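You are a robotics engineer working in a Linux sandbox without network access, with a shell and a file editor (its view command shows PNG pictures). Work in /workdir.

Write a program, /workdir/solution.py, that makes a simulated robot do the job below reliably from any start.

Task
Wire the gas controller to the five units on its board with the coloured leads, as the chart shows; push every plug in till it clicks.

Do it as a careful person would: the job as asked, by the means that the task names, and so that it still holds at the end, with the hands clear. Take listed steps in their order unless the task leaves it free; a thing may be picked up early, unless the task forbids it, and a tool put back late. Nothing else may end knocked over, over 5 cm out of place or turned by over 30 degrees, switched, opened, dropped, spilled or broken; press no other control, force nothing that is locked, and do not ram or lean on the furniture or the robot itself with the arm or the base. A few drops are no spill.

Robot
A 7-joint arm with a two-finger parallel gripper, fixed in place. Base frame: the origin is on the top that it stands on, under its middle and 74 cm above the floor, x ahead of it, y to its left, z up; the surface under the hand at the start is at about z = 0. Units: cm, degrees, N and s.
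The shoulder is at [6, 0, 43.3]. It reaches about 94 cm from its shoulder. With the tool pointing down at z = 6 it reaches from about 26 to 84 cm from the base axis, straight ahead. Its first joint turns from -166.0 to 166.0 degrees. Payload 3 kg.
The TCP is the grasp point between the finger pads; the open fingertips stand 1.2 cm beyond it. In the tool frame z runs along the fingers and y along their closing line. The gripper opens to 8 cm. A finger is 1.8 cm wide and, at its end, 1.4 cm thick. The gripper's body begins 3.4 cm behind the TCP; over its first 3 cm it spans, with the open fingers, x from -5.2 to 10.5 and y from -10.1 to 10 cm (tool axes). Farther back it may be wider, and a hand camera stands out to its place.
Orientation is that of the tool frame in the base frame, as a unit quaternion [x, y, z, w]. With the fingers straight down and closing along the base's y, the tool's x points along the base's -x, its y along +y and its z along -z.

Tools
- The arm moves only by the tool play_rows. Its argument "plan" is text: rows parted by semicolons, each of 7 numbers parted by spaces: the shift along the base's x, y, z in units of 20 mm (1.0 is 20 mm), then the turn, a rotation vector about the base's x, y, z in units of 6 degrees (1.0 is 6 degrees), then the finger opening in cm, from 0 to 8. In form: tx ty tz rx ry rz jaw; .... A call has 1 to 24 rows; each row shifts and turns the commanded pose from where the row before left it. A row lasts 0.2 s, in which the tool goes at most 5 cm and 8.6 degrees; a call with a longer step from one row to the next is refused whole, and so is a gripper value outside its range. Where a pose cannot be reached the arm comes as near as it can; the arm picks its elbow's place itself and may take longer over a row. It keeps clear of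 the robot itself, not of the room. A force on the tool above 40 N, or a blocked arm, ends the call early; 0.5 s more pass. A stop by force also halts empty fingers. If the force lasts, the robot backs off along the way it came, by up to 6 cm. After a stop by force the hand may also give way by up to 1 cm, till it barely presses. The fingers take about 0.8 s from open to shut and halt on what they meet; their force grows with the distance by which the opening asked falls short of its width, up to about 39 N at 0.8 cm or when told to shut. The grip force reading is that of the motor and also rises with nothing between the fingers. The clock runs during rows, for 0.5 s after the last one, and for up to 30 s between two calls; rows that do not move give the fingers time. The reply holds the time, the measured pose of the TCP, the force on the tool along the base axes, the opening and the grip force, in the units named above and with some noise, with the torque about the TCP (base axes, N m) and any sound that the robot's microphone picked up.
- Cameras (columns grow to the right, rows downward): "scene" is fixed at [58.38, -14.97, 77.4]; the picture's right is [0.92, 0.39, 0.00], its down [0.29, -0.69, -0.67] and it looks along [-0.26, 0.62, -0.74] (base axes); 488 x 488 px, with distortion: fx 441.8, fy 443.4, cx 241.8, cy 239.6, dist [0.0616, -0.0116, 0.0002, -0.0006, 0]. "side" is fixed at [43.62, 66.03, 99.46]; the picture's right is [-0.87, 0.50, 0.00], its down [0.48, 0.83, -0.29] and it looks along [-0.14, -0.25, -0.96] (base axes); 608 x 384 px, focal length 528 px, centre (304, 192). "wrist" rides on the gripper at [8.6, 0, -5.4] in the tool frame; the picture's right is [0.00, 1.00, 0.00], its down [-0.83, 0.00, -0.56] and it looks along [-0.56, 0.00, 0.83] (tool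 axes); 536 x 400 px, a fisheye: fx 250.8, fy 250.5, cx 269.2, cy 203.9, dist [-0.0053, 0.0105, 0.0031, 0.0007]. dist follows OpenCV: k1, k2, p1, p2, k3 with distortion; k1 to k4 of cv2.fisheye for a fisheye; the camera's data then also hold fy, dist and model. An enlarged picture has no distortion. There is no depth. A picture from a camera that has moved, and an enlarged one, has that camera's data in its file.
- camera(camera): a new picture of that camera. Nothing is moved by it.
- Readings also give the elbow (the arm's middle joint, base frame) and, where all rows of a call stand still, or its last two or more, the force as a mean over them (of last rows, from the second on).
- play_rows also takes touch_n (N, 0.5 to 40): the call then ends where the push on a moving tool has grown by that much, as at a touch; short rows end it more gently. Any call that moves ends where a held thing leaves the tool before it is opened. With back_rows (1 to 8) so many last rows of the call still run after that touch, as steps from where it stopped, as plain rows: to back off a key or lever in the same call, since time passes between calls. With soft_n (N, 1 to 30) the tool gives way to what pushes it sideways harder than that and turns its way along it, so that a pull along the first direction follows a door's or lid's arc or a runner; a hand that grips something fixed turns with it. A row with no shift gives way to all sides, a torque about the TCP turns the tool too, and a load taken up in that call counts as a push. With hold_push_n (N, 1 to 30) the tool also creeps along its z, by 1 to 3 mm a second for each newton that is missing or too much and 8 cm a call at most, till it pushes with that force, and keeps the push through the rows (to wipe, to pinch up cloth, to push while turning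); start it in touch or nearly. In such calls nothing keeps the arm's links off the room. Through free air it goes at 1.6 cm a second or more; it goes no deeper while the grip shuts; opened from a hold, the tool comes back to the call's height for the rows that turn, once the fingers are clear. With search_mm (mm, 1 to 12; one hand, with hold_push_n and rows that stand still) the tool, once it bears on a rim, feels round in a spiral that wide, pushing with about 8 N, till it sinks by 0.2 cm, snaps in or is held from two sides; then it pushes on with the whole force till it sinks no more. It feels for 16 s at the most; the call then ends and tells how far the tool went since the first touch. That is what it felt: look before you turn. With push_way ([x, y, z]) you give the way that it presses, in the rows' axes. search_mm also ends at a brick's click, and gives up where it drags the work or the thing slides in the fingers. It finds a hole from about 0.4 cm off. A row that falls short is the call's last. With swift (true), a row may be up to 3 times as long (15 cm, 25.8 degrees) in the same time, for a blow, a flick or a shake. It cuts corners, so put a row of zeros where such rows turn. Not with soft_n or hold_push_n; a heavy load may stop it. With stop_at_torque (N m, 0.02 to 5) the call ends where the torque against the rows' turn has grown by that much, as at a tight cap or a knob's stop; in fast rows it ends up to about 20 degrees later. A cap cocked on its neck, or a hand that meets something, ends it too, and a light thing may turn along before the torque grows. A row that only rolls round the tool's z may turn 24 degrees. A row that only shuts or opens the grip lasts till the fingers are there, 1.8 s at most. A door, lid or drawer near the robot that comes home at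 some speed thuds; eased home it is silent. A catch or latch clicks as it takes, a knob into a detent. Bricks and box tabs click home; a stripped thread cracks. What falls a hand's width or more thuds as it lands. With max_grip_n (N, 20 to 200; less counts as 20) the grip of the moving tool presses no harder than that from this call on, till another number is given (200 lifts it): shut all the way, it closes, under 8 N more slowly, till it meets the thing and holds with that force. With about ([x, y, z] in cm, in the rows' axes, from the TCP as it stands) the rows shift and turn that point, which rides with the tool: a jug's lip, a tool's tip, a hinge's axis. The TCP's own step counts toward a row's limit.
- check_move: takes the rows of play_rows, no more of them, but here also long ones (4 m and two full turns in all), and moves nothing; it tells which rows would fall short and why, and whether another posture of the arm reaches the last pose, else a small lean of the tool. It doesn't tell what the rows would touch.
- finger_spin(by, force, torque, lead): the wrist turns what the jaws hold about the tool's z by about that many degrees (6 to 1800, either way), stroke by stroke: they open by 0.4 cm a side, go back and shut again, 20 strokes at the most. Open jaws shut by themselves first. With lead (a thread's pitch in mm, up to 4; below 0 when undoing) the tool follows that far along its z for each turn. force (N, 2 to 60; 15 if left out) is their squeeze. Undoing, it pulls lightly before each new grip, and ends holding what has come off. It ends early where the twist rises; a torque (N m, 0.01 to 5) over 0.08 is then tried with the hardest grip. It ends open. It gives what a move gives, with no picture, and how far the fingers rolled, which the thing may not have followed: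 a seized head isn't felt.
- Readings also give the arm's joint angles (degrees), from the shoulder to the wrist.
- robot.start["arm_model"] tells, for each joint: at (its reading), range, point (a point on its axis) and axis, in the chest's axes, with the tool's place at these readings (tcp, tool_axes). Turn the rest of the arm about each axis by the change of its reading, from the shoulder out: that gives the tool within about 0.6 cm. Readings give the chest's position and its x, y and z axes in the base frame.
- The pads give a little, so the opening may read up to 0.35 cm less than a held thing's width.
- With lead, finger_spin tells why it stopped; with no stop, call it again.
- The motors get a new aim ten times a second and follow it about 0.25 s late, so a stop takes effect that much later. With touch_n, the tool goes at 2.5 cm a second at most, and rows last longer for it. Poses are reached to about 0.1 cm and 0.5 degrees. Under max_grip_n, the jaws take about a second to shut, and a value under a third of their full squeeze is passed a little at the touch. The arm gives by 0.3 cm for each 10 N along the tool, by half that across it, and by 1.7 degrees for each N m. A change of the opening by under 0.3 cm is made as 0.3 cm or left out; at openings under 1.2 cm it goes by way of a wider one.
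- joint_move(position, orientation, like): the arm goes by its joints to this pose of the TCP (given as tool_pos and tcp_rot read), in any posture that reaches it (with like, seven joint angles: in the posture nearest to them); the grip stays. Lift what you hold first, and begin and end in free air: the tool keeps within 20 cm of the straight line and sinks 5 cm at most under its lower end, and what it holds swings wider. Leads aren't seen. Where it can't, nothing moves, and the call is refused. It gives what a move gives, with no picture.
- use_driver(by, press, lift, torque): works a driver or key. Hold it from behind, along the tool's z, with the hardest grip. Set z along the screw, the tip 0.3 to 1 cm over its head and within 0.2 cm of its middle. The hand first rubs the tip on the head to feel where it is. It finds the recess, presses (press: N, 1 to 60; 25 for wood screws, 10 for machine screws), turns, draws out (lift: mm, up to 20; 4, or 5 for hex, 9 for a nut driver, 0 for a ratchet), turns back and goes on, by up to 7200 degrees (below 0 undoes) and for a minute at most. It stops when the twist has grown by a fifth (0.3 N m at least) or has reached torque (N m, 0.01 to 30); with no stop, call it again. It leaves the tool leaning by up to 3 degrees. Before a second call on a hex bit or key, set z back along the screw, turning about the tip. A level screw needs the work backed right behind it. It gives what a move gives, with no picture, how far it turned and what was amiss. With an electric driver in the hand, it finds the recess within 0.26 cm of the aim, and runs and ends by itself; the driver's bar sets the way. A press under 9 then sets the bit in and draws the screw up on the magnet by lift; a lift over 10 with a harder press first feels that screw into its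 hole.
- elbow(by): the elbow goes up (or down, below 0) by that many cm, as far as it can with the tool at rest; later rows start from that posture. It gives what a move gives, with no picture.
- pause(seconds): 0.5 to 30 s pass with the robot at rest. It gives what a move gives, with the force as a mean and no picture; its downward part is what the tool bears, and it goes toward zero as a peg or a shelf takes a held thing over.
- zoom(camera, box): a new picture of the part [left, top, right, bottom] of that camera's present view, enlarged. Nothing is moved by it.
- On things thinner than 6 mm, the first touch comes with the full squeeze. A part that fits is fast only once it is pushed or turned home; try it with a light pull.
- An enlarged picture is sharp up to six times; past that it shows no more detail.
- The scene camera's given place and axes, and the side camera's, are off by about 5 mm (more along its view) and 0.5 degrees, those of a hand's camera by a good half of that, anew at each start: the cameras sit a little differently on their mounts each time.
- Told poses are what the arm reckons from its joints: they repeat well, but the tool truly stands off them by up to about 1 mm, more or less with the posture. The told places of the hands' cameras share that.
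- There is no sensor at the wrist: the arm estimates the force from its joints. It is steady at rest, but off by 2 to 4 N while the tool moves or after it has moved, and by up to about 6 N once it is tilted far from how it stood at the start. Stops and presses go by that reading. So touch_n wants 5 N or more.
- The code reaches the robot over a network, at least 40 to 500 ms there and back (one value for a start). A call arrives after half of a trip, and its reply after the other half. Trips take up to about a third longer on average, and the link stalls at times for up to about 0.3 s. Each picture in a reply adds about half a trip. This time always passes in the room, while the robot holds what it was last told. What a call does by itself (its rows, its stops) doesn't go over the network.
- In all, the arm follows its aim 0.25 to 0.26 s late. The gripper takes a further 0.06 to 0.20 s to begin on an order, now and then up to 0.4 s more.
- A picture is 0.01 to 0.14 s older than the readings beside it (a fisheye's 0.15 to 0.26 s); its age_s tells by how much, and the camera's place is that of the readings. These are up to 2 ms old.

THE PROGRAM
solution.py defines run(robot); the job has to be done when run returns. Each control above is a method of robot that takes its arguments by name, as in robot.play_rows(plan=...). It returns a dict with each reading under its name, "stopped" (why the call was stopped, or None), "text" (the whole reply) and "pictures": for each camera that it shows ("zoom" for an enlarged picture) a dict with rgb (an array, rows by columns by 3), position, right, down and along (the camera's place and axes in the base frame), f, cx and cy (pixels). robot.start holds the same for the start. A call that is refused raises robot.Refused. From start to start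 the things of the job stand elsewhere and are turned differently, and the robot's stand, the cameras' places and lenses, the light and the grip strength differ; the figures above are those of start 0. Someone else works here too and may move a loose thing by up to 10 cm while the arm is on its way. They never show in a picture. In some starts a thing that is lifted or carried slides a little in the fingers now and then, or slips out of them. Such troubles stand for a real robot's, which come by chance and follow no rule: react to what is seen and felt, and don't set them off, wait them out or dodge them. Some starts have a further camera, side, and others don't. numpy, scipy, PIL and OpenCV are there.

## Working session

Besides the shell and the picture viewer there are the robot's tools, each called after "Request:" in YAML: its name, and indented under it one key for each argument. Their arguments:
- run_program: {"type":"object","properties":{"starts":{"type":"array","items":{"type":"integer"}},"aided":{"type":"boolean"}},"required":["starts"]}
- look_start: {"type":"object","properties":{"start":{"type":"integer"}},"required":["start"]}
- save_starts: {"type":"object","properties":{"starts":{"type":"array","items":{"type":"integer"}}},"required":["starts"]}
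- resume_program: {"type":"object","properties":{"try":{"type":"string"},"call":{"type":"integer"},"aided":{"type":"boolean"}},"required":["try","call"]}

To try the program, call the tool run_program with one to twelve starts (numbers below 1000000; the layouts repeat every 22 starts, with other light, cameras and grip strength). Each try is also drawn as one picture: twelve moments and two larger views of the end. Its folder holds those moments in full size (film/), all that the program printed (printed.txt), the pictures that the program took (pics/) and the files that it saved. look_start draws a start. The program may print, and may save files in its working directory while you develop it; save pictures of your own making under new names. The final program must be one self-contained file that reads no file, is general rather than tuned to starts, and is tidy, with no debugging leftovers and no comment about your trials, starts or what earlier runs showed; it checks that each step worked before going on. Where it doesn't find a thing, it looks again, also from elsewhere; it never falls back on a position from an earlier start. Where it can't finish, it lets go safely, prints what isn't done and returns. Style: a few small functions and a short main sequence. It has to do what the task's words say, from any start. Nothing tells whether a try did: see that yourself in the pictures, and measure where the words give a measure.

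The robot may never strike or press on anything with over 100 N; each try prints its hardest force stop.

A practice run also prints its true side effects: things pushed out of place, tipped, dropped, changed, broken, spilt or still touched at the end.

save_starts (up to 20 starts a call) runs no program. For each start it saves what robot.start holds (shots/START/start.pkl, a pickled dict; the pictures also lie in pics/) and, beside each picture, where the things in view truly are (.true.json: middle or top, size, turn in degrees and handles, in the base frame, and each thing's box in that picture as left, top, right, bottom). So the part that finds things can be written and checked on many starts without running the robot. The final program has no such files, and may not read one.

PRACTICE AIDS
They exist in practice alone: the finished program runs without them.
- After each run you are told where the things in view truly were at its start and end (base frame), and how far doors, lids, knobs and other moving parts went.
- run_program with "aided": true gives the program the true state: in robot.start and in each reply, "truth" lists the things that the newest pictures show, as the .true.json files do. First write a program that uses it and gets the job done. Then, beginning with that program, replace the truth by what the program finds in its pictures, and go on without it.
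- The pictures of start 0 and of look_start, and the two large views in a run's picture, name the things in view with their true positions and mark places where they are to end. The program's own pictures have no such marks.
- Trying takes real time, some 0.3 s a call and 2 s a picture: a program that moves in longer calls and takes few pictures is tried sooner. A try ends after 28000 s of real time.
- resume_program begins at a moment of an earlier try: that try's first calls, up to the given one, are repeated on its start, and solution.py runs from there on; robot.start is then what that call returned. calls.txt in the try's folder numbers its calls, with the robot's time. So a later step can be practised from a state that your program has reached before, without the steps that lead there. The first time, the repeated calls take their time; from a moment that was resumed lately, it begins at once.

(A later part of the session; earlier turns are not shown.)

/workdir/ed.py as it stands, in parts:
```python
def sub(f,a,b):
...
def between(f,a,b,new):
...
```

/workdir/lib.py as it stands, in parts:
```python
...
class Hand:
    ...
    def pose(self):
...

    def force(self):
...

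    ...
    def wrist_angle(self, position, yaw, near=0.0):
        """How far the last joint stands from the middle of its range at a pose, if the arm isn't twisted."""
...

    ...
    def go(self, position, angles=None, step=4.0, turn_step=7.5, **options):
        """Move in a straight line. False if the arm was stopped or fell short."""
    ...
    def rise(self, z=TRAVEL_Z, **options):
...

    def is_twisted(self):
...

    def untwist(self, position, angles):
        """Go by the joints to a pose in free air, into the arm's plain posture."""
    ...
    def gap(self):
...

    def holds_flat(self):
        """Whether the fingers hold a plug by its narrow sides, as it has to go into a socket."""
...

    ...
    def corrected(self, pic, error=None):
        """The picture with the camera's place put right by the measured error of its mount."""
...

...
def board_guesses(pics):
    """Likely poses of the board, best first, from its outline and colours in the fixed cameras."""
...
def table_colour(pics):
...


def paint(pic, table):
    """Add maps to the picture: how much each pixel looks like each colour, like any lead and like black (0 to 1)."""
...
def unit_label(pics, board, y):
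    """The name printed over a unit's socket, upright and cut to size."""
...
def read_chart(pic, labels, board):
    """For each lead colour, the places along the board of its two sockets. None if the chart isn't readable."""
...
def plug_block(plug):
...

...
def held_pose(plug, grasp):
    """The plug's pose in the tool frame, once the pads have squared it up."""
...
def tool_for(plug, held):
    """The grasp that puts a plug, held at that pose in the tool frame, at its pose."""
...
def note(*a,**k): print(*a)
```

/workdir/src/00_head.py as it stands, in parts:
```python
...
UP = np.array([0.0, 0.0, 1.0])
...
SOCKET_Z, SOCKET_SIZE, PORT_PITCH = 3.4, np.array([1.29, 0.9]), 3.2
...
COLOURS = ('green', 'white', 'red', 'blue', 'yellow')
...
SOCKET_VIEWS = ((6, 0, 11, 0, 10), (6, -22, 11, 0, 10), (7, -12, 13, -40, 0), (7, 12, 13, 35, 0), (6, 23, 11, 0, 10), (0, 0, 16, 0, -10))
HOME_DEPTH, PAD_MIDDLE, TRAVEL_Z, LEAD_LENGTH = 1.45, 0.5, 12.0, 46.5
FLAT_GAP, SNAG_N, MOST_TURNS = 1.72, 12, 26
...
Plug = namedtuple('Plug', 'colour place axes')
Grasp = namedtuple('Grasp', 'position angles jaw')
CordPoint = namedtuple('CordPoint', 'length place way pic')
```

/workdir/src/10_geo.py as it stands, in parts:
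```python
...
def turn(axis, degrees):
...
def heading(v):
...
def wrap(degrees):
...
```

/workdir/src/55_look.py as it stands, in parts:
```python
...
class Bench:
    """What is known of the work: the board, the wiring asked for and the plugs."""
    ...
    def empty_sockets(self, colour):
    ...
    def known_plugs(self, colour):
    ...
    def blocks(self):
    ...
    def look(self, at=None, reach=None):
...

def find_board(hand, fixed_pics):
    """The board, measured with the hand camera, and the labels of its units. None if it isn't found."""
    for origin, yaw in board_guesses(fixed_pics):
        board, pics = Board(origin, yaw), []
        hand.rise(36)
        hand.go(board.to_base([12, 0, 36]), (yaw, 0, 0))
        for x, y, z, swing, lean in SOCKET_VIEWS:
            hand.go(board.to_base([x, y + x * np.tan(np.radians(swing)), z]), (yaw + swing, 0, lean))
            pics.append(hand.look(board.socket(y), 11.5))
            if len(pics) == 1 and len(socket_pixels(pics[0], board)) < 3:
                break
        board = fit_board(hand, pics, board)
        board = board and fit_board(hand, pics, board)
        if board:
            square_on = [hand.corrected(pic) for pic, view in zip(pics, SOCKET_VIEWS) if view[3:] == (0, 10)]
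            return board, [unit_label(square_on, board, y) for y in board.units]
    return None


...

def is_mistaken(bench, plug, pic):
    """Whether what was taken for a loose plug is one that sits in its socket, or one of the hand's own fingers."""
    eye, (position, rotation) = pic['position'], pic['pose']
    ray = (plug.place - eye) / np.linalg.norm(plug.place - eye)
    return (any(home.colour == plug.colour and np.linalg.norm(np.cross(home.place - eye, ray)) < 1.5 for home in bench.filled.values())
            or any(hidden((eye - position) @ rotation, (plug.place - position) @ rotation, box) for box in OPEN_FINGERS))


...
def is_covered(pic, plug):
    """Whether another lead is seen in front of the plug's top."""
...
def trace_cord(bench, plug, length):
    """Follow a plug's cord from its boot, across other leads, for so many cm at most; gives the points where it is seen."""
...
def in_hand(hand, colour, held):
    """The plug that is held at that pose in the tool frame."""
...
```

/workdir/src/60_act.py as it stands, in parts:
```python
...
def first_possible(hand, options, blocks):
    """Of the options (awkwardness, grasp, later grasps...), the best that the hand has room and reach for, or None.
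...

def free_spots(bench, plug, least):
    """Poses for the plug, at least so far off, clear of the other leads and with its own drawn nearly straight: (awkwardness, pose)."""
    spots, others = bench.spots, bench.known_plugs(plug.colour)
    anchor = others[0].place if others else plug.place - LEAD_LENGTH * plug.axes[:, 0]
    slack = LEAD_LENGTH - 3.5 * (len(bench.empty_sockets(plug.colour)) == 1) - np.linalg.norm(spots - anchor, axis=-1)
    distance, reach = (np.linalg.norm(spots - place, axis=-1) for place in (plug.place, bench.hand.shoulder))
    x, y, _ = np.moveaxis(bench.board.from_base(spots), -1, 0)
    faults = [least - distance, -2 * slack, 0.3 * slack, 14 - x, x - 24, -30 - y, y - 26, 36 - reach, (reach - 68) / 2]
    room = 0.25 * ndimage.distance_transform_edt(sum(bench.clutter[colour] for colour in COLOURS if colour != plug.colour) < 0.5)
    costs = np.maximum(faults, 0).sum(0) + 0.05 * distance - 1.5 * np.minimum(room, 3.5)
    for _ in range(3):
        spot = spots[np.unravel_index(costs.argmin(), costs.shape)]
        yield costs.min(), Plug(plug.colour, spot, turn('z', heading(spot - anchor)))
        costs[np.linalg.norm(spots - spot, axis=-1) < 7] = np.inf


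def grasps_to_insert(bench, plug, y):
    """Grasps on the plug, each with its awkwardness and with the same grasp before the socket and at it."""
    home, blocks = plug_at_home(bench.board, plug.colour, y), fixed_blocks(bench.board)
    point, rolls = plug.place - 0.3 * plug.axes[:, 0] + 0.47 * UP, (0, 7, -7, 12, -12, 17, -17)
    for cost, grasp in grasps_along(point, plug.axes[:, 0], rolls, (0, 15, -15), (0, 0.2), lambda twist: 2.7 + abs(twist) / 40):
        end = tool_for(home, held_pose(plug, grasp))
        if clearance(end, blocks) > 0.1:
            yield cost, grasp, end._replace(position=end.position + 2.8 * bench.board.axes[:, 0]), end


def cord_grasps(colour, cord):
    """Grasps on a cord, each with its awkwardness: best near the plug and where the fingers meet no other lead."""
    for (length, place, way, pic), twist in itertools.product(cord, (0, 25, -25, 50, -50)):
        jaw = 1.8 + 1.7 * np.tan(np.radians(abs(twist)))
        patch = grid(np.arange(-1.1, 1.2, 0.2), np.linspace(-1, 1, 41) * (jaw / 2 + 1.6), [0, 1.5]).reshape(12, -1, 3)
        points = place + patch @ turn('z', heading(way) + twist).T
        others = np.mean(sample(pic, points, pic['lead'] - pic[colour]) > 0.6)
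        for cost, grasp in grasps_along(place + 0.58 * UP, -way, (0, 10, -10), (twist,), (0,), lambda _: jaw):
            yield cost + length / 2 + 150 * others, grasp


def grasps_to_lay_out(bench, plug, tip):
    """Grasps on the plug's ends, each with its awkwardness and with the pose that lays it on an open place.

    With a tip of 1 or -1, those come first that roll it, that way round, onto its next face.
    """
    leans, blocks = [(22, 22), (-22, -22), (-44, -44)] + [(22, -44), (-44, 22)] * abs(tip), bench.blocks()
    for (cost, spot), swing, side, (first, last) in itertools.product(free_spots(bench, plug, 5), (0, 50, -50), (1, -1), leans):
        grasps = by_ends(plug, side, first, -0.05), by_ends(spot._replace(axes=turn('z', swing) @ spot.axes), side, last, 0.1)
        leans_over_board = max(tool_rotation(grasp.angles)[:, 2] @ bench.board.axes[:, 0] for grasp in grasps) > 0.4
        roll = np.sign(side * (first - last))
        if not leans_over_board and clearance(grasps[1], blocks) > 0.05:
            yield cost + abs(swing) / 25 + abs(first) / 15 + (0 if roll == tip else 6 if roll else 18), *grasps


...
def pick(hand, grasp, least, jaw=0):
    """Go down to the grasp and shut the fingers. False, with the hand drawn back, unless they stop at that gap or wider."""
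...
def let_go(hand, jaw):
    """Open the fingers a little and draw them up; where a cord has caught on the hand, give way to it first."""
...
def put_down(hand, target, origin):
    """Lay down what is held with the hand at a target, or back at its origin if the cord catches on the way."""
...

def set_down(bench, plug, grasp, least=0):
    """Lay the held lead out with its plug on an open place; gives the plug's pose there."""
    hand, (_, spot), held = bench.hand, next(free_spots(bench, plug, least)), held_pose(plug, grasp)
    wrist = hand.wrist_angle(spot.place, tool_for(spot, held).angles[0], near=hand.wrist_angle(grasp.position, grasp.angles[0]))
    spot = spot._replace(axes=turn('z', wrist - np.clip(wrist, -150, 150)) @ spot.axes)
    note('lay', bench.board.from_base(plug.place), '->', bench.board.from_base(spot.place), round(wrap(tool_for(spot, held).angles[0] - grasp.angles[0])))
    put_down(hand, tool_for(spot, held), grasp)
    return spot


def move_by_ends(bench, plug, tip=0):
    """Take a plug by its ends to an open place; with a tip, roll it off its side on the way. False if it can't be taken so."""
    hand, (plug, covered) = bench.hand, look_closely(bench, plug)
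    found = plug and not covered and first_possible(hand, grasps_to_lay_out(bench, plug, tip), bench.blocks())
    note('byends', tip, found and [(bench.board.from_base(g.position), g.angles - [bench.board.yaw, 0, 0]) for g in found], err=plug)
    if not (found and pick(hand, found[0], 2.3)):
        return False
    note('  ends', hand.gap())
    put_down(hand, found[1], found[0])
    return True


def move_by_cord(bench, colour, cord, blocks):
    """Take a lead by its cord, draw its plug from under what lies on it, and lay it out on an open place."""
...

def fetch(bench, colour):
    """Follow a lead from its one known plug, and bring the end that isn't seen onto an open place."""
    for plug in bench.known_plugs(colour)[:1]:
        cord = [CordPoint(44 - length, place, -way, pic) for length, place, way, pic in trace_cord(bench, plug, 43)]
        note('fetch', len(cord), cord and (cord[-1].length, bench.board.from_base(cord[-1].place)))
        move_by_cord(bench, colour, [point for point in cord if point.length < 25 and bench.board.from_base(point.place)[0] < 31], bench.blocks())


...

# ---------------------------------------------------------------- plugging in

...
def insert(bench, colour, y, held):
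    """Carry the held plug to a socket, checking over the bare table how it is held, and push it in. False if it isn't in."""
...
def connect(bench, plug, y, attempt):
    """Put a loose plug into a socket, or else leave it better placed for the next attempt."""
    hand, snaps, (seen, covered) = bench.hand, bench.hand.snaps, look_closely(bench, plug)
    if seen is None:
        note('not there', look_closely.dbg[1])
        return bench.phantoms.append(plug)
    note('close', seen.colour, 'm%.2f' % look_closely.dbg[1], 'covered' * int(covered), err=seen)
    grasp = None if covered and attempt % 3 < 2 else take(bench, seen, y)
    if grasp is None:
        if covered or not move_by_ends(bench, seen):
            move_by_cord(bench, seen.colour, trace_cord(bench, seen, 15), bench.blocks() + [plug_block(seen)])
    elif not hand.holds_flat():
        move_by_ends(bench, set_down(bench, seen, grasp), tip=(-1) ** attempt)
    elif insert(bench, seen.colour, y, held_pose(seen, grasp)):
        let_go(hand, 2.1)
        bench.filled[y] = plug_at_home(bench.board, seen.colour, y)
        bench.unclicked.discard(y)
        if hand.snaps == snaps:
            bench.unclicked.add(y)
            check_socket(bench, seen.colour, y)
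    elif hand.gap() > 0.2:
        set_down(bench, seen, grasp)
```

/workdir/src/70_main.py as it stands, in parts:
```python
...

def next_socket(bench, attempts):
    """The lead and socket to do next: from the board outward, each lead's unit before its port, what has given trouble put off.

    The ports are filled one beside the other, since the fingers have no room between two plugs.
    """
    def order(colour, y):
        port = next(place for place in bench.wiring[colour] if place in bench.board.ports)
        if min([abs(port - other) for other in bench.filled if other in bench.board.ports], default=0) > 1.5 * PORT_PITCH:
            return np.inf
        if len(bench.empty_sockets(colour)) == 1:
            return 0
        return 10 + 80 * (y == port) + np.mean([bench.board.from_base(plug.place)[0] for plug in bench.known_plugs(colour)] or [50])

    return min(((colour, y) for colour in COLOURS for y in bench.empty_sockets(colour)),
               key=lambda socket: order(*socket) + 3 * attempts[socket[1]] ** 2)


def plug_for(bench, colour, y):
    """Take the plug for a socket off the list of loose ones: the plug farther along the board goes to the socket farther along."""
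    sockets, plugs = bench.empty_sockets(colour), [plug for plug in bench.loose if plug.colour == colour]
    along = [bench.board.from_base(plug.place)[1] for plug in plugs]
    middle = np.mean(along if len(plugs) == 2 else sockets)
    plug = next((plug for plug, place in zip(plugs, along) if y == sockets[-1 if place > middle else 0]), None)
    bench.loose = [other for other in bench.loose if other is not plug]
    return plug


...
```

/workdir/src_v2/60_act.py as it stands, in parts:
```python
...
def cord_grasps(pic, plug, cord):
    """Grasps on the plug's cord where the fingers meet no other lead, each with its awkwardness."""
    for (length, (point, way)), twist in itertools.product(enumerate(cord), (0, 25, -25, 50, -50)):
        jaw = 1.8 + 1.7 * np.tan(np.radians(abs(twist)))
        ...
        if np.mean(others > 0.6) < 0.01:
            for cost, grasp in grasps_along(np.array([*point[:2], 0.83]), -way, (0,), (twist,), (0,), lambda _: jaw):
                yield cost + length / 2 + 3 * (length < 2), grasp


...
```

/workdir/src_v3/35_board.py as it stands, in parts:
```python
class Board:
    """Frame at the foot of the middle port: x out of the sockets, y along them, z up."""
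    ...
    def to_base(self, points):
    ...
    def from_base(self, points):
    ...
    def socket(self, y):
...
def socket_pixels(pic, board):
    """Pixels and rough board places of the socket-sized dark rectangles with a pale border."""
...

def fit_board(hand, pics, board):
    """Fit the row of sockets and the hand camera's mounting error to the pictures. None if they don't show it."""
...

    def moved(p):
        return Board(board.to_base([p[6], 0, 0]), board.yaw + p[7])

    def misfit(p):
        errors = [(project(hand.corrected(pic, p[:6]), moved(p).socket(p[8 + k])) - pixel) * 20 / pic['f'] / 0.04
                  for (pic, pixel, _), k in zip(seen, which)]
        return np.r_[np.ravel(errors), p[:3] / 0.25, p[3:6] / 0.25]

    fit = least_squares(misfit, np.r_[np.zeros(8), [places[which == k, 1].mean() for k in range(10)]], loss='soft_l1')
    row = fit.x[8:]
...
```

```bash
cd /workdir; grep -v -E "^[0-9]+ +(rock|push|hold)" runs/036_start20/notes.txt | cut -c1-220 | head -90
```

```text
18 board [ 44.98 -20.05   0.  ] -90.04 [-0.07  0.02  0.29 -0.31 -0.15  0.09]
25 loose g(20,-14) y(17,15) y(23,-31) w(13,19) w(10,-29) g(18,33) b(5,-23) b(8,20) r(3,-16) r(6,30) 
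25 == red to 23 0
29 close red m0.99  err [ 0.07  0.07 -0.09] yaw 1.1 pitch -1.3/90 z0.8
29 nograsp
34 byends 0 [(array([ 6.37, 30.17,  2.6 ]), array([179.97,   2.33, -22.  ])), (array([23.61, 13.35,  2.71]), array([146.41,  -0.  , -22.  ]))] err [ 0.   -0.01  0.03] yaw 1.9 pitch -2.3/90 z0.8
41   ends 2.67
56 loose g(20,-14) r(24,14) y(24,-31) w(13,19) w(10,-28) g(18,33) y(17,15) b(9,21) r(3,-17) b(5,-24) 
56 == blue to 15 0
60 close blue m1.00  err [ 0.   -0.09  0.09] yaw 1.5 pitch -2.2/90 z0.8
68 grasp [-68.49  -7.     5.84] gap 1.77 [ 1.5 -0.4  2.7] cover 0.00 
96 short 9
102 short 9
108 loose g(20,-14) y(17,15) w(13,18) y(24,-31) g(18,33) w(10,-28) b(6,-16) r(8,-11) r(12,-9) 
108 == blue to 3 0
112 close blue m1.00  err [ 0.11 -0.01  0.03] yaw -1.1 pitch -1.8/90 z0.8
120 grasp [232.92  -7.   -10.18] gap 1.77 [-0.6 -0.5  2.7] cover 0.00 
148 short 9
154 short 9
160 short 9
160 loose g(20,-14) y(24,-31) w(13,18) y(17,15) w(10,-28) g(18,33) r(7,4) MISSING
160 == red to 23 1
162 socket red m0.10 [-0.9   0.02  0.  ]
164 socket red m0.12 [-0.92 -0.04  0.  ]
170 fetch 25 (19, array([33.01,  7.21,  0.25]))
171 shift 22 3 [188.1   0.    0. ]
180 lay [53.7  10.15  0.65] -> [ 18.5 -30.    0.8] -79
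195 loose g(20,-14) y(24,-31) y(17,15) w(13,19) w(10,-28) g(18,33) r(31,-15) r(8,6) 
195 == yellow to 30 0
199 close yellow m1.00  err [-0.02  0.    0.06] yaw 0.3 pitch -1.7/90 z0.8
207 grasp [-81.63   0.     6.33] gap 1.71 [-0.6 -0.7  2.3] cover 0.00 
235 short 9
241 short 9
247 loose y(25,-8) g(21,-6) w(10,-28) w(11,19) g(18,33) r(7,6) r(24,-7) 
247 == yellow to 6 0
251 close yellow m0.89  err [ 0.08 -0.04  0.08] yaw -0.1 pitch -1.2/90 z0.8
259 grasp [-56.11   0.   -10.85] gap 1.71 [ 0.  -1.1  1.9] cover 0.00 
287 short 8
293 short 9
299 loose w(10,-28) w(12,19) g(13,-4) g(17,37) r(4,4) r(16,6) 
299 == red to 23 2
303 not there 0.10697674418604651
310 short 8
316 short 9
322 short 9
322 loose w(10,-28) w(12,19) g(13,-4) g(17,36) r(4,4) MISSING
322 == red to 23 3
324 socket red m0.12 [-0.9   0.02  0.  ]
326 socket red m0.10 [-0.89 -0.03  0.  ]
328 fetch 10 (35, array([14.38,  2.06,  0.25]))
328 shift None 0 None
335 short 8
341 short 9
347 short 9
347 loose w(12,19) w(10,-28) g(13,-4) g(17,37) r(4,4) MISSING
347 == red to 23 4
349 socket red m0.13 [-0.84  0.04  0.  ]
351 socket red m0.09 [-0.84  0.    0.  ]
353 fetch 9 (35, array([14.43,  2.08,  0.25]))
353 shift None 0 None
360 short 8
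366 short 9
372 short 9
372 loose w(12,19) w(10,-28) g(13,-4) g(17,37) r(4,4) MISSING
372 == red to 23 5
374 socket red m0.10 [-0.89  0.02  0.  ]
376 socket red m0.10 [-0.82  0.02  0.  ]
380 fetch 10 (34, array([15.34,  1.95,  0.25]))
380 shift None 0 None
387 short 8
393 short 9
399 short 9
399 loose w(12,19) w(10,-28) g(13,-4) g(17,37) r(4,4) MISSING
399 == red to 0 0
403 close red m0.76  err [0.02 0.   0.13] yaw -3.1 pitch -1.3/88 z1.2
409    ! row 4: TOUCH [-0.5, -1.5, 6.5] [ 48.7 -24.8   4.6]
409 missed 2.64 [ 0.08 -0.02  2.32]
416 byends 0 None err [0.1  0.04 0.02] yaw -3.2 pitch -0.5/88 z1.2
419 shift 2 9 [-6.08  0.    8.  ]
427    ! row 2: TOUCH [1.9, 5.2, -2.3] [ 47.8 -28.5   4.5]
427 lay [4.36 3.32 1.44] -> [ 14.75 -29.75   0.8 ] 36
428    ! row 3: TOUCH [1.0, 4.0, -6.0] [ 47.7 -28.    5.8]
429    ! row 3: TOUCH [3.7, 3.7, -8.6] [ 47.6 -27.4   6.6]
441 short 8
447 short 9
453 short 9
453 loose w(10,-28) w(12,19) g(11,-4) g(16,36) r(3,4) MISSING
453 == red to 0 1
457 close red m0.48 covered err [ 0.14 -0.06  0.03] yaw -15.6 pitch -11.1/77 z1.4
460 shift 6 8 [-11.52   0.     8.  ]
```

```bash
cd /workdir; python shw.py 036_20:23 54 92 94 144 146 191 193 233 283 285 320
```

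```text
(no output)
```

View /workdir/v.png

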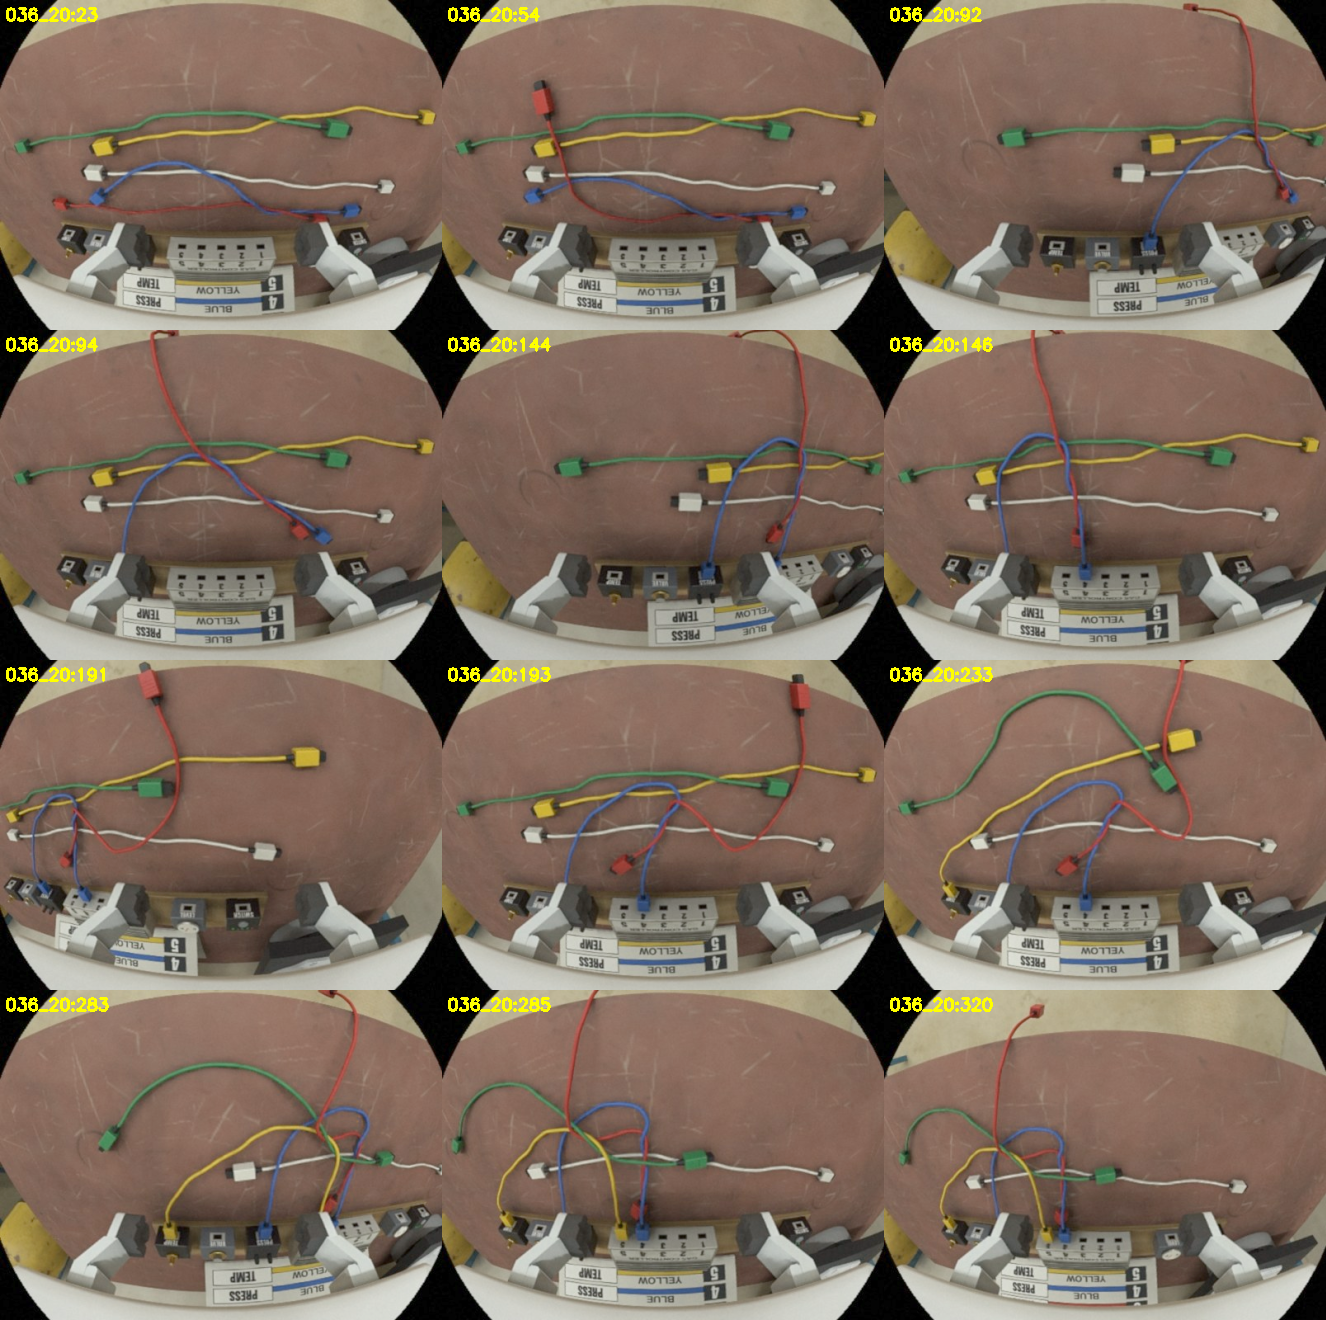

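```bash
cd /workdir; cat src/40_plugs.py | sed -n 1,62p; python shw.py 036_0:23 036_2:23 036_6:23 036_8:23 036_13:23 036_17:23 036_18:23 036_21:23 036_16:23 036_11:23 035_4:23 035_7:23
```

```text
# ---------------------------------------------------------------- the leads

def table_colour(pics):
    logs = np.concatenate([np.log(pic['rgb'][::3, ::3].reshape(-1, 3) + 6.0) for pic in pics])
    r, g, b = logs.T
    return np.median(logs[(r - g > 0.15) & (r - g > 1.3 * (g - b)) & (r - g < 0.8)], 0)


def paint(pic, table):
    """Add maps to the picture: how much each pixel looks like each colour, like any lead and like black (0 to 1)."""
    r, g, b = (np.log(cv2.GaussianBlur(pic['rgb'].astype(np.float32), (0, 0), 0.5 + pic['f'] / 2000) + 6) - table).transpose(2, 0, 1)
    warm, sallow, light = r - g, g - b, (r + g + b) / 3
    tests = {'green': [(-warm - 0.35) / 0.4, (sallow + 0.2) / 0.25],
             'blue': [(-warm - 0.2) / 0.35, (-sallow - 0.2) / 0.3],
             'red': [(warm - 0.15) / 0.35, (0.6 - sallow) / 0.3],
             'yellow': [(sallow - 0.35) / 0.35, (warm + 0.6) / 0.2],
             'white': [(-warm - 0.06) / 0.18, (light + 0.35) / 0.7, (warm + 0.6) / 0.15, (0.35 - abs(sallow)) / 0.15],
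             'black': [(-light - 0.1) / 0.4, (-warm - 0.02) / 0.15, (warm + 0.6) / 0.15, (0.4 - abs(sallow)) / 0.15]}
    maps = {name: np.clip(np.min(t, 0), 0, 1).astype(np.float32) for name, t in tests.items()}
    return {**pic, **maps, 'lead': np.max([maps[colour] for colour in COLOURS], 0)}


def hidden(eye, points, box):
    """Whether a box (middle, half sizes) lies between the eye and each point."""
    with np.errstate(divide='ignore', invalid='ignore'):
        cuts = np.array([(np.add(box[0], sign * np.array(box[1])) - eye) / (points - eye) for sign in (-1, 1)])
    enter, leave = cuts.min(0).max(-1), cuts.max(0).min(-1)
    return (enter < leave) & (enter < 1) & (leave > 0)


def box_corners(box, rounding):
    return box[0] + grid(*[(-h, h) for h in np.array(box[1]) - rounding]).reshape(-1, 3)


def outline(pic, pose, corners, rounding, others):
    """Visible points on the outline of a convex part of the plug, and the outward directions there."""
    eye = (pic['position'] - pose[0]) @ pose[1]
    pixels = project(pic, pose[0] + corners @ pose[1].T).astype(np.float32)
    ring = corners[cv2.convexHull(pixels, returnPoints=False).ravel()]
    points, normals = [], []
    for a, b in zip(ring, np.roll(ring, 1, 0)):
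        out = np.cross(b - a, a - eye)
        out *= np.sign(out @ (a - corners.mean(0))) / np.linalg.norm(out)
        for t in np.linspace(0.04, 0.96, int(3 + 6 * np.linalg.norm(b - a))):
            points.append(a + t * (b - a) + rounding * out)
            normals.append(out)
    points, normals = np.array(points), np.array(normals)
    free = ~np.any([hidden(eye, points, (c, np.add(half, 0.06))) for c, half in others], 0)
    return points[free], normals[free]


def find_edges(pic, colour, pose, reach):
    """For each outline point: it, its outward direction, the nearest edge in the picture and that edge's strength."""
    steps, found = np.linspace(-reach, reach, 41), []
    boot = np.array([[x, r * np.cos(t), r * np.sin(t)] for x, r in BOOT_CONE for t in np.arange(12) * np.pi / 6])
    for name, *part in ((colour, box_corners(BODY, 0.12), 0.12, [NOSE, BOOT, CORD]),
                        ('black', box_corners(NOSE, 0.05), 0.05, [BODY]), ('black', boot, 0, [BODY, CORD])):
        points, normals = outline(pic, pose, *part)
        if len(points):
            normals = normals @ pose[1].T
```

View /workdir/v.png

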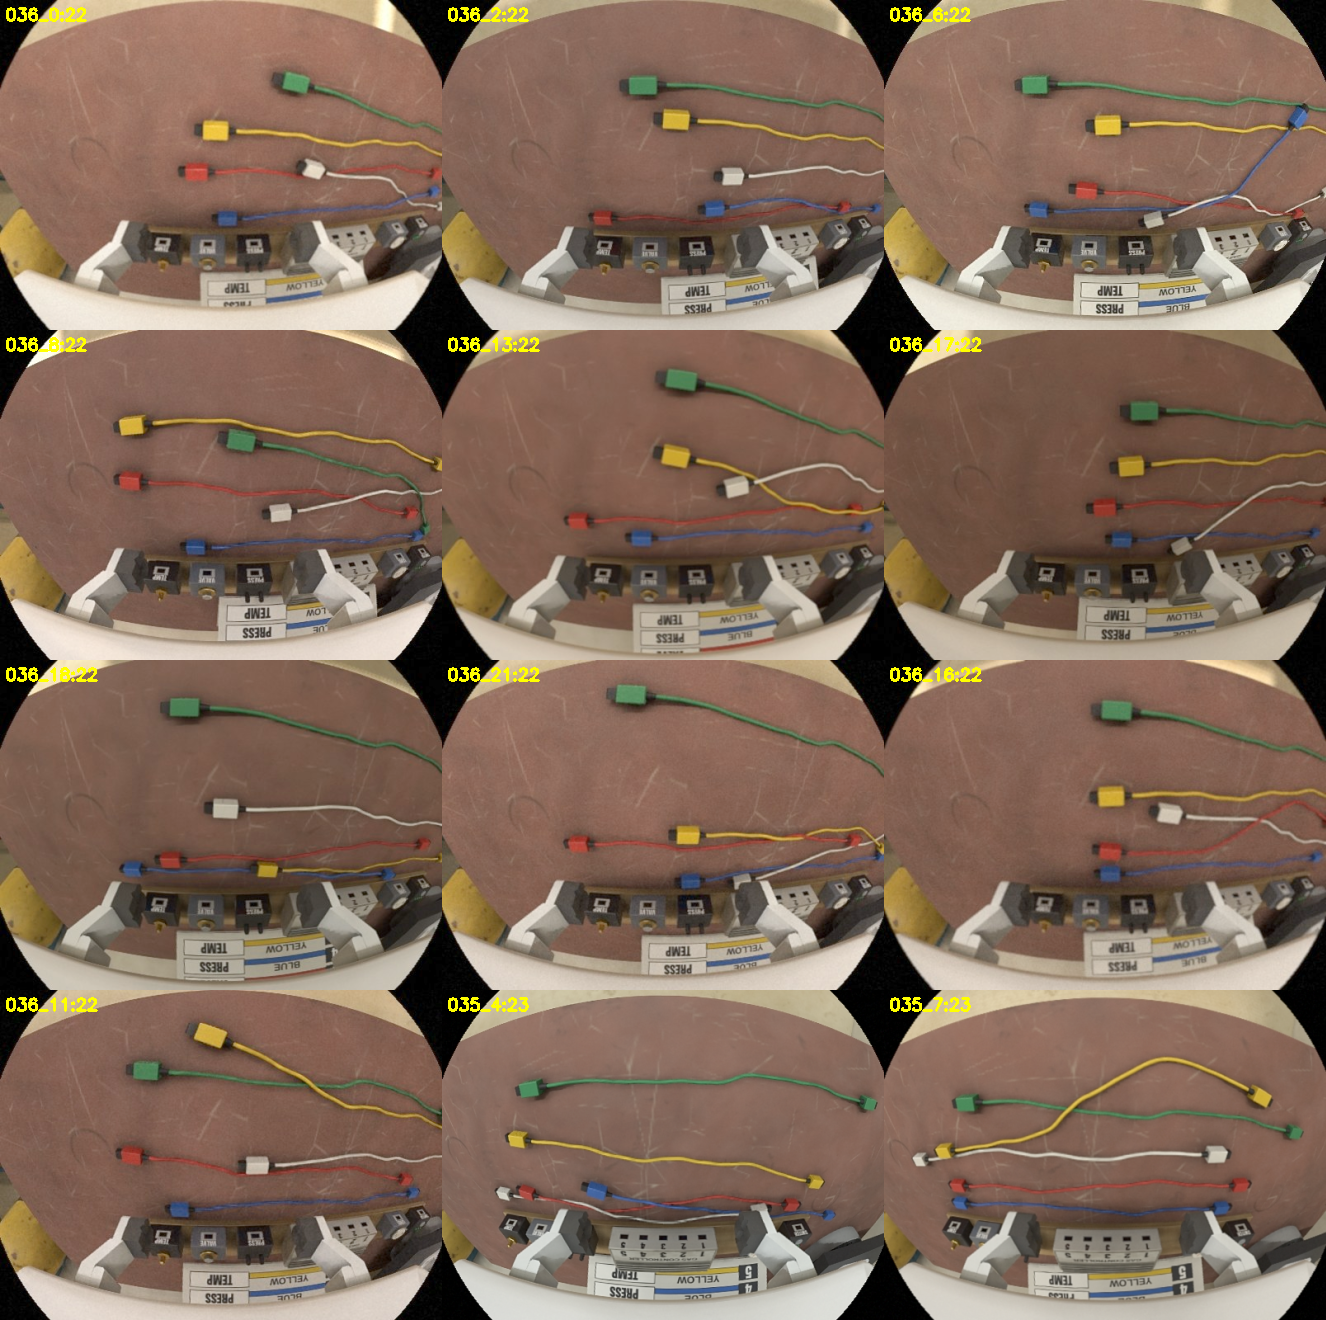

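```bash
cd /workdir; grep -E "byends|close blue|ends|lay|loose" runs/036_start18/notes.txt | sed -E 's/array//g; s/ +/ /g; s/[gwry]\([-0-9,]+\) ?//g' | cut -c1-210 | head -44; echo; grep -E "==|byends|shift|lay|missed|loose" runs/036_start2/notes.txt | sed -E 's/array//g; s/ +/ /g; s/[gwy]\([-0-9,]+\) ?//g' | cut -c1-150 | head -42
```

```text
26 loose b(2,-13) b(5,34) 
30 close blue m0.89 err [-0.01 -0.06 0.05] yaw -34.0 pitch -0.6/90 z0.9
60 lay [ 4.98 33.86 0.95] -> [19. 14.5 0.8] -20
73 byends 1 [(([20. , 16.02, 2.47]), ([104.95, 5.44, 22. ])), (([21.74, 9.15, 2.3 ]), ([ 89.5, -0. , -44. ]))] err [-0.11 -0.04 -0.21] yaw 90.8 pitch -5.4/89 z0.9
79 ends 2.67
95 loose b(22,12) b(2,-19) 
153 loose b(23,14) b(5,-9) 
194 loose b(23,14) b(16,-3) 
198 close blue m0.64 err [ 0.11 -0.19 0.02] yaw 88.2 pitch -1.6/87 z1.0
209 lay [23.36 14.32 1.03] -> [ 24. -30. 0.8] -54
223 byends -1 [(([ 22.89, -30.37, 2.96]), ([-169.09, -8.61, 22. ])), (([ 20.1 , -29.86, 2.3 ]), ([-173.97, 0. , -44. ]))] err [ 0.12 -0.02 0.07] yaw 54.8 pitch -8.6/82 z1.1
230 ends 2.66
245 loose b(19,-30) b(9,-5) 
249 close blue m0.84 err [0.18 0.09 0.07] yaw 0.2 pitch -2.5/90 z1.2
259 lay [ 9.1 -4.48 1.28] -> [19. 14.5 0.8] -163
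271 byends 1 [(([18.69, 14.36, 3.07]), ([182.12, 19.9 , 22. ])), (([22.85, 9.16, 2.3 ]), ([176.34, -0. , -44. ]))] err [-0.04 0. 0.01] yaw 5.0 pitch -19.9/72 z1.3
278 ends 2.66
293 loose b(20,-22) b(21,10) 
297 close blue m0.80 err [-0.05 -0.1 0.1 ] yaw 99.4 pitch -15.1/78 z1.1
307 lay [21.19 9.65 1.28] -> [19. 14.5 0.8] 25
326 byends -1 [(([18.67, 12.22, 3.23]), ([174.06, 10.57, 22. ])), (([22.85, 7.18, 2.3 ]), ([176.96, -0. , -44. ]))] err [-0.07 -0.07 0.04] yaw 164.0 pitch -10.6/80 z1.4
333 ends 2.67
348 loose b(21,8) b(20,-22) 
352 close blue m0.97 err [-0.09 -0.03 -0.05] yaw -179.6 pitch -18.1/73 z1.1
388 loose b(23,-17) 
392 close blue m0.85 err [0.13 0.01 0.14] yaw 89.6 pitch -2.8/90 z0.9
402 lay [ 22.61 -16.67 1.06] -> [ 18.75 -24.25 0.8 ] 27
413 byends 1 None
420 loose b(18,-18) 
424 close blue m0.85 err [0.21 0.02 0.01] yaw 91.0 pitch 2.6/93 z1.0
434 lay [ 18.45 -18.17 0.99] -> [ 18.75 -24.25 0.8 ] 46
446 byends -1 [(([ 18.44, -19.66, 2.72]), ([-192.85, -0.15, 22. ])), (([ 18.4 , -23.21, 2.3 ]), ([-107.27, 0. , -44. ]))] err [0.16 0.03 0.06] yaw 132.0 pitch -0.1/90 z0.9
453 ends 2.66
467 loose b(17,-23) 
471 close blue m0.99 err [ 0.11 -0.06 0.07] yaw 178.8 pitch -3.1/90 z0.8
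507 loose 
531 loose 
547 lay [ 7.19 27.24 1.02] -> [19. 14.5 0.8] -20
561 loose 
601 loose 
641 loose 
698 loose 
737 loose 
779 loose 

26 loose b(6,13) r(4,-17) b(1,-34) r(4,30) 
26 == blue to 15 0
66 loose r(4,-17) r(4,30) b(1,-20) 
66 == blue to 3 0
74 byends 0 None err [-0.03 -0.12 -0.06] yaw -1.4 pitch -7.1/85 z0.9
77 shift 14 15 [17.52 0. 0. ]
85 lay [ -4.19 -16.11 0.65] -> [ 14.25 -21.75 0.8 ] 37
101 loose r(4,-17) r(4,30) b(1,-14) 
101 == blue to 3 1
109 byends 0 None err [-0.02 0.02 -0.03] yaw -173.3 pitch 4.5/95 z1.7
112 shift 14 15 [11.92 0. 0. ]
119 missed 0.0 [0.07 0.12 0.46]
129 loose b(1,-14) r(4,30) r(4,-17) 
129 == blue to 3 2
137 byends 0 None err [-0.09 0.02 -0.05] yaw -171.1 pitch 5.7/95 z1.7
140 shift 14 15 [-15.93 0. 0. ]
149 lay [-8.19 -7.2 0.65] -> [ 14.5 -21.25 0.8 ] 71
165 loose b(5,-11) r(4,-17) r(4,30) 
165 == red to 22 0
193 byends 0 None err [ 0.26 0.16 -0.25] yaw 0.5 pitch -0.9/90 z0.8
195 shift None 15 None
202 loose b(5,-11) r(4,-17) r(4,30) 
202 == red to 22 1
242 loose b(5,-12) r(3,-14) 
242 == red to 0 0
250 byends 0 None err [-0. -0.02 0.03] yaw -1.7 pitch -2.1/90 z0.8
253 shift 12 15 [54.23 0. 0. ]
261 lay [ 2.47 -13.63 0.65] -> [ 15. -18. 0.8] 4
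277 loose r(6,-15) b(10,-15) 
277 == red to 0 1
286 byends 0 [(([ 5.99, -15.7 , 2.53]), ([-27.47, 1.22, 22. ])), (([ 15.69, -18.02, 2.71]), ([18.41, -0. , 22. ]))] err [ 0. -0.05 -0.04] yaw -0.4 pit
306 loose r(14,-18) b(10,-15) 
306 == red to 0 2
346 loose b(10,-15) 
346 == white to -26 0
386 loose b(10,-15) 
386 == white to -3 0
396 missed 2.74 [-0.06 0.13 0.47]
404 byends 0 [(([ 9.74, 11.52, 2.56]), ([210.43, 2.49, -22. ])), (([14.7 , 15.29, 2.71]), ([163., -0., -22.]))] err [ 0.1 -0.04 -0.01] yaw 1.5 pitch -
424 loose b(11,-14) 
424 == white to -3 1
431 shift 5 15 [-63.12 0. 8. ]
```

```bash
cd /workdir; python - <<'E'
from ed import *
# --- board association
between('35_board.py',"def fit_board","    def moved(p):",'''def line_up_views(hand, pics, board):
    """The sockets seen, as (place along the board, picture, pixel), with each picture's places shifted onto those before it."""
    seen = []
    for pic in pics:
        found = [(y, pixel) for pixel, (x, y, _) in socket_pixels(hand.corrected(pic), board) if abs(x) < 4]
        shift = min(np.arange(-2.5, 2.6, 0.1),
                    key=lambda shift: abs(shift) / 5 + sum(min([1.6] + [abs(y + shift - s[0]) for s in seen]) for y, _ in found))
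        seen += [(y + shift, pic, pixel) for y, pixel in found]
    return sorted(seen, key=lambda s: s[0])


def fit_board(hand, pics, board):
    """Fit the row of sockets and the hand camera's mounting error to the pictures. None if they don't show it."""
    seen = line_up_views(hand, pics, board)
    places = np.array([s[0] for s in seen])
    which = np.r_[0, np.cumsum(np.diff(places) > 1.6)]
    if which[-1] != 9:
        return None

''')
sub('35_board.py',"for (pic, pixel, _), k in zip(seen, which)]","for (_, pic, pixel), k in zip(seen, which)]")
sub('35_board.py',"places[which == k, 1].mean()","places[which == k].mean()")
between('55_look.py',"def find_board","def is_mistaken",'''def find_board(hand, fixed_pics, aside):
    """The board, measured with the hand camera, and the labels of its units. None if it isn't found."""
    for origin, yaw in board_guesses(fixed_pics):
        board, pics = Board(origin, yaw), []
        if not 35 < np.linalg.norm((board.to_base([6, 0, 0]) - hand.shoulder)[:2]) < 75:
            continue
        hand.rise(36)
        hand.go(board.to_base([12, 0, 36]), (yaw, 0, 0))
        if hand.is_twisted():
            hand.untwist(board.to_base([12, 0, 36]), (yaw, 0, 0))
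        for x, y, z, swing, lean in SOCKET_VIEWS:
            place = board.to_base([x, y + aside + x * np.tan(np.radians(swing)), z])
            hand.go(place, (yaw + swing, 0, lean), **({} if pics else {'touch_n': SNAG_N}))
            pics.append(hand.look(board.socket(y), 11.5))
            if len(socket_pixels(pics[0], board)) < 3:
                break
        board = fit_board(hand, pics, board)
        board = board and fit_board(hand, pics, board)
        if board:
            square_on = [hand.corrected(pic) for pic, view in zip(pics, SOCKET_VIEWS) if view[3:] == (0, 10)]
            return board, [unit_label(square_on, board, y) for y in board.units]
    return None


def study_bench(hand):
    """Find the board and read the chart, from new places where a look fails. None if that can't be done."""
    pics = hand.robot.start['pictures']
    for aside in (0, 2, -2, 3):
        found = find_board(hand, [pic for name, pic in pics.items() if name != 'wrist'], aside)
        if found:
            (board, labels), y = found, 4 + 3 * aside
            hand.go(board.to_base([22, y, 18]), (board.yaw, 0, 0))
            table = table_colour([hand.look()])
            hand.go(board.to_base([14, y, 26]), (board.yaw, 0, 48))
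            wiring = read_chart(paint(hand.look(board.to_base([-24, y, 13]), 27), table), labels, board)
            if wiring:
                return Bench(hand, board, table, wiring)
        hand.rise(45)
        pics = {name: hand.robot.camera(camera=name)['pictures'][name] for name in pics if name != 'wrist'}
    return None


''')
# --- lay-out places
between('60_act.py',"def free_spots","def grasps_to_insert",'''def free_spots(bench, plug, least, trail=0.0):
    """Open places for the plug, at least so far off, that its lead reaches without much bending: (awkwardness, pose).

    The trail is how far behind the plug the lead is held. After a long one, the plug points back the way it came.
    """
    spots, others = bench.spots, bench.known_plugs(plug.colour)
    anchor = others[0].place if others else plug.place - LEAD_LENGTH * plug.axes[:, 0]
    ways = (plug.place - spots if trail > 7.5 else spots - anchor) * [1, 1, 0] + 1e-6
    holds = spots - trail * ways / np.linalg.norm(ways, axis=-1, keepdims=True)
    distance, span, reach = np.linalg.norm([spots - plug.place, holds - anchor, holds - bench.hand.shoulder], axis=-1)
    slack = LEAD_LENGTH - trail - 3.5 * (len(bench.empty_sockets(plug.colour)) == 1) - span
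    (x, y, _), (hold_x, _, _) = (np.moveaxis(bench.board.from_base(places), -1, 0) for places in (spots, holds))
    faults = [least - distance, -2 * slack, 0.2 * slack, 14 - x, x - 24, -30 - y, y - 26,
              3 * (11 - hold_x), 3 * (hold_x - 27), 36 - reach, (reach - 68) / 2]
    room = 0.25 * ndimage.distance_transform_edt(sum(bench.clutter[colour] for colour in COLOURS if colour != plug.colour) < 0.5)
    bend = abs(wrap(heading(np.moveaxis(ways, -1, 0)) - heading(plug.axes[:, 0])))
    costs = np.maximum(faults, 0).sum(0) + 0.12 * distance + bend / 30 - 1.5 * np.minimum(room, 3.5)
    for _ in range(3):
        best = np.unravel_index(costs.argmin(), costs.shape)
        yield costs[best], Plug(plug.colour, spots[best], turn('z', heading(ways[best])))
        costs[np.linalg.norm(spots - spots[best], axis=-1) < 6] = np.inf


''')
sub('60_act.py',"-way, (0, 10, -10), (twist,)","-way, (0,), (twist,)")
sub('60_act.py',"[(22, -44), (-44, 22)]","[(26, -48), (-48, 26)]")
sub('60_act.py',"for grasp in grasps) > 0.4","for grasp in grasps) > 0.45")
between('60_act.py',"def set_down","def move_by_ends",'''def set_down(bench, plug, grasp, least=0):
    """Lay the held lead out with its plug on an open place."""
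    hand, held = bench.hand, held_pose(plug, grasp)
    _, spot = next(free_spots(bench, plug, least, np.linalg.norm((plug.place - grasp.position)[:2])))
    target = tool_for(spot, held)
    wrist = hand.wrist_angle(target.position, target.angles[0], near=hand.wrist_angle(grasp.position, grasp.angles[0]))
    note('lay', bench.board.from_base(plug.place), '->', bench.board.from_base(spot.place), 'hand', bench.board.from_base(target.position), round(wrap(target.angles[0] - grasp.angles[0])), round(wrist))
    put_down(hand, target._replace(angles=target.angles + [wrist - np.clip(wrist, -150, 150), 0, 0]), grasp)


''')
between('60_act.py',"def fetch","# ---------------------------------------------------------------- plugging in",'''def fetch(bench, colour, attempt):
    """Bring a lead's unseen end onto an open place: from where its cord runs off the table, or following it from its other plug."""
    x, y, _ = np.moveaxis(bench.board.from_base(bench.spots), -1, 0)
    rim = (bench.clutter[colour] > 0.5) & (abs(x - 29) < 2) & (abs(y) < 38)
    if rim.sum() > 10 and attempt % 3 < 2:
        outer = bench.spots[rim][x[rim].argmax()]
        inner = bench.spots[rim & (np.linalg.norm(bench.spots - outer, axis=-1) < 4)].mean(0)
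        cord = [point._replace(length=point.length + 12) for point in trace_cord(bench, Plug(colour, outer, turn('z', heading(outer - inner))), 15)]
    else:
        cord = [CordPoint(44 - length, place, -way, pic) for plug in bench.known_plugs(colour)[:1]
                for length, place, way, pic in trace_cord(bench, plug, 43) if length > 15 and bench.board.from_base(place)[0] < 31]
    note('fetch', rim.sum(), len(cord), cord and (cord[-1].length, bench.board.from_base(cord[-1].place)))
    move_by_cord(bench, colour, cord, bench.blocks())


def take(bench, plug, y):
    """Grasp a plug, and nothing with it, so that it can go into a socket, and lift it.

    Gives the grasp, or None, and whether the plug has turned out not to lie on a broad face.
    """
    hand = bench.hand
    found = first_possible(hand, grasps_to_insert(bench, plug, y), bench.blocks())
    if not found:
        note('nograsp')
    if not (found and pick(hand, found[0], 1.3)):
        return None, False
    grasp = Grasp(hand.pose()[0], found[0].angles, hand.gap())
    taken = in_hand(hand, plug.colour, held_pose(plug, grasp))
    bad = is_covered(bench.look(taken.place, 2.8), taken)
    note('grasp', grasp.angles - [bench.board.yaw, 0, 0], 'gap', hand.gap(), hand.force(), 'cover %.2f' % is_covered.dbg, 'BAD' * int(bad))
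    if bad or not hand.holds_flat():
        let_go(hand, found[0].jaw)
        return None, not -0.1 < grasp.jaw - FLAT_GAP < 0.45
    hand.go(hand.position + 2.5 * UP, step=1)
    hand.go([*(hand.position - 1.5 * plug.axes[:, 0])[:2], TRAVEL_Z], step=1, touch_n=SNAG_N)
    return grasp, False


''')
between('60_act.py',"    grasp = None if covered and attempt","    elif insert(",'''    grasp, askew = (None, False) if covered and attempt % 3 < 2 else take(bench, seen, y)
    if grasp is None:
        if covered or not move_by_ends(bench, seen, tip=askew * (-1) ** attempt):
            move_by_cord(bench, seen.colour, trace_cord(bench, seen, 30), bench.blocks() + [plug_block(seen)])
''')
sub('60_act.py',"def move_by_ends(bench, plug, tip=0):","def move_by_ends(bench, plug, tip):")
sub('70_main.py',"fetch(bench, colour)","fetch(bench, colour, attempts[y])")
between('70_main.py',"def next_socket","def plug_for",'''def next_socket(bench, attempts):
    """The lead and socket to do next: from the board outward, and each lead's unit before its port.

    The ports are filled one beside the other, since the fingers have no room between two plugs.
    A lead that has been handled lies on top of the others, so it is put off only after much trouble.
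    """
    def order(colour, y):
        port = next(place for place in bench.wiring[colour] if place in bench.board.ports)
        if min([abs(port - other) for other in bench.filled if other in bench.board.ports], default=0) > 1.5 * PORT_PITCH:
            return np.inf
        out = np.mean([bench.board.from_base(plug.place)[0] for plug in bench.known_plugs(colour)] or [50])
        handled, early = any(attempts[place] for place in bench.wiring[colour]), y == port and len(bench.empty_sockets(colour)) == 2
        return (0 if handled else 30 + out) + 15 * early + 4 * max(attempts[y] - 3, 0) ** 2

    return min(((colour, y) for colour in COLOURS for y in bench.empty_sockets(colour)), key=lambda socket: order(*socket))


''')
E
sh mk.sh; for r in 036_start14 036_start0 036_start20 036_start8; do python t_b14.py $r | sed 's/np.float64//g' | tail -1; head -1 runs/$r/notes.txt; done
```

```text
(array([20.09, 45.02,  0.  ]), (0.01831562116710634), array([1, 2, 3, 3, 3, 3, 3, 2, 2, 1]))
17    ! w 7 (row 7: the arm would meet the robot's body; short by 0.5 cm and 0.0 degrees) [-1.2, -1.1, -1.8] [18.  19.6 36. ]
(array([20.02, 45.03,  0.  ]), (0.005621155104729856), array([2, 2, 3, 3, 3, 3, 3, 2, 2, 1]))
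19 board [20.02 45.03  0.  ] 0.01 [ 0.35  0.14 -0.19 -0.06 -0.36  0.01]
(array([ 44.97, -20.05,   0.  ]), (-90.04626662622158), array([1, 2, 3, 3, 4, 3, 3, 2, 2, 1]))
18 board [ 44.98 -20.05   0.  ] -90.04 [-0.07  0.02  0.29 -0.31 -0.15  0.09]
(array([19.9 , 45.05,  0.  ]), (0.18164935204942764), array([1, 2, 3, 3, 3, 3, 3, 2, 2, 1]))
19 board [19.9  45.06  0.  ] 0.18 [-0.15  0.14  0.26  0.17 -0.49 -0.06]
```

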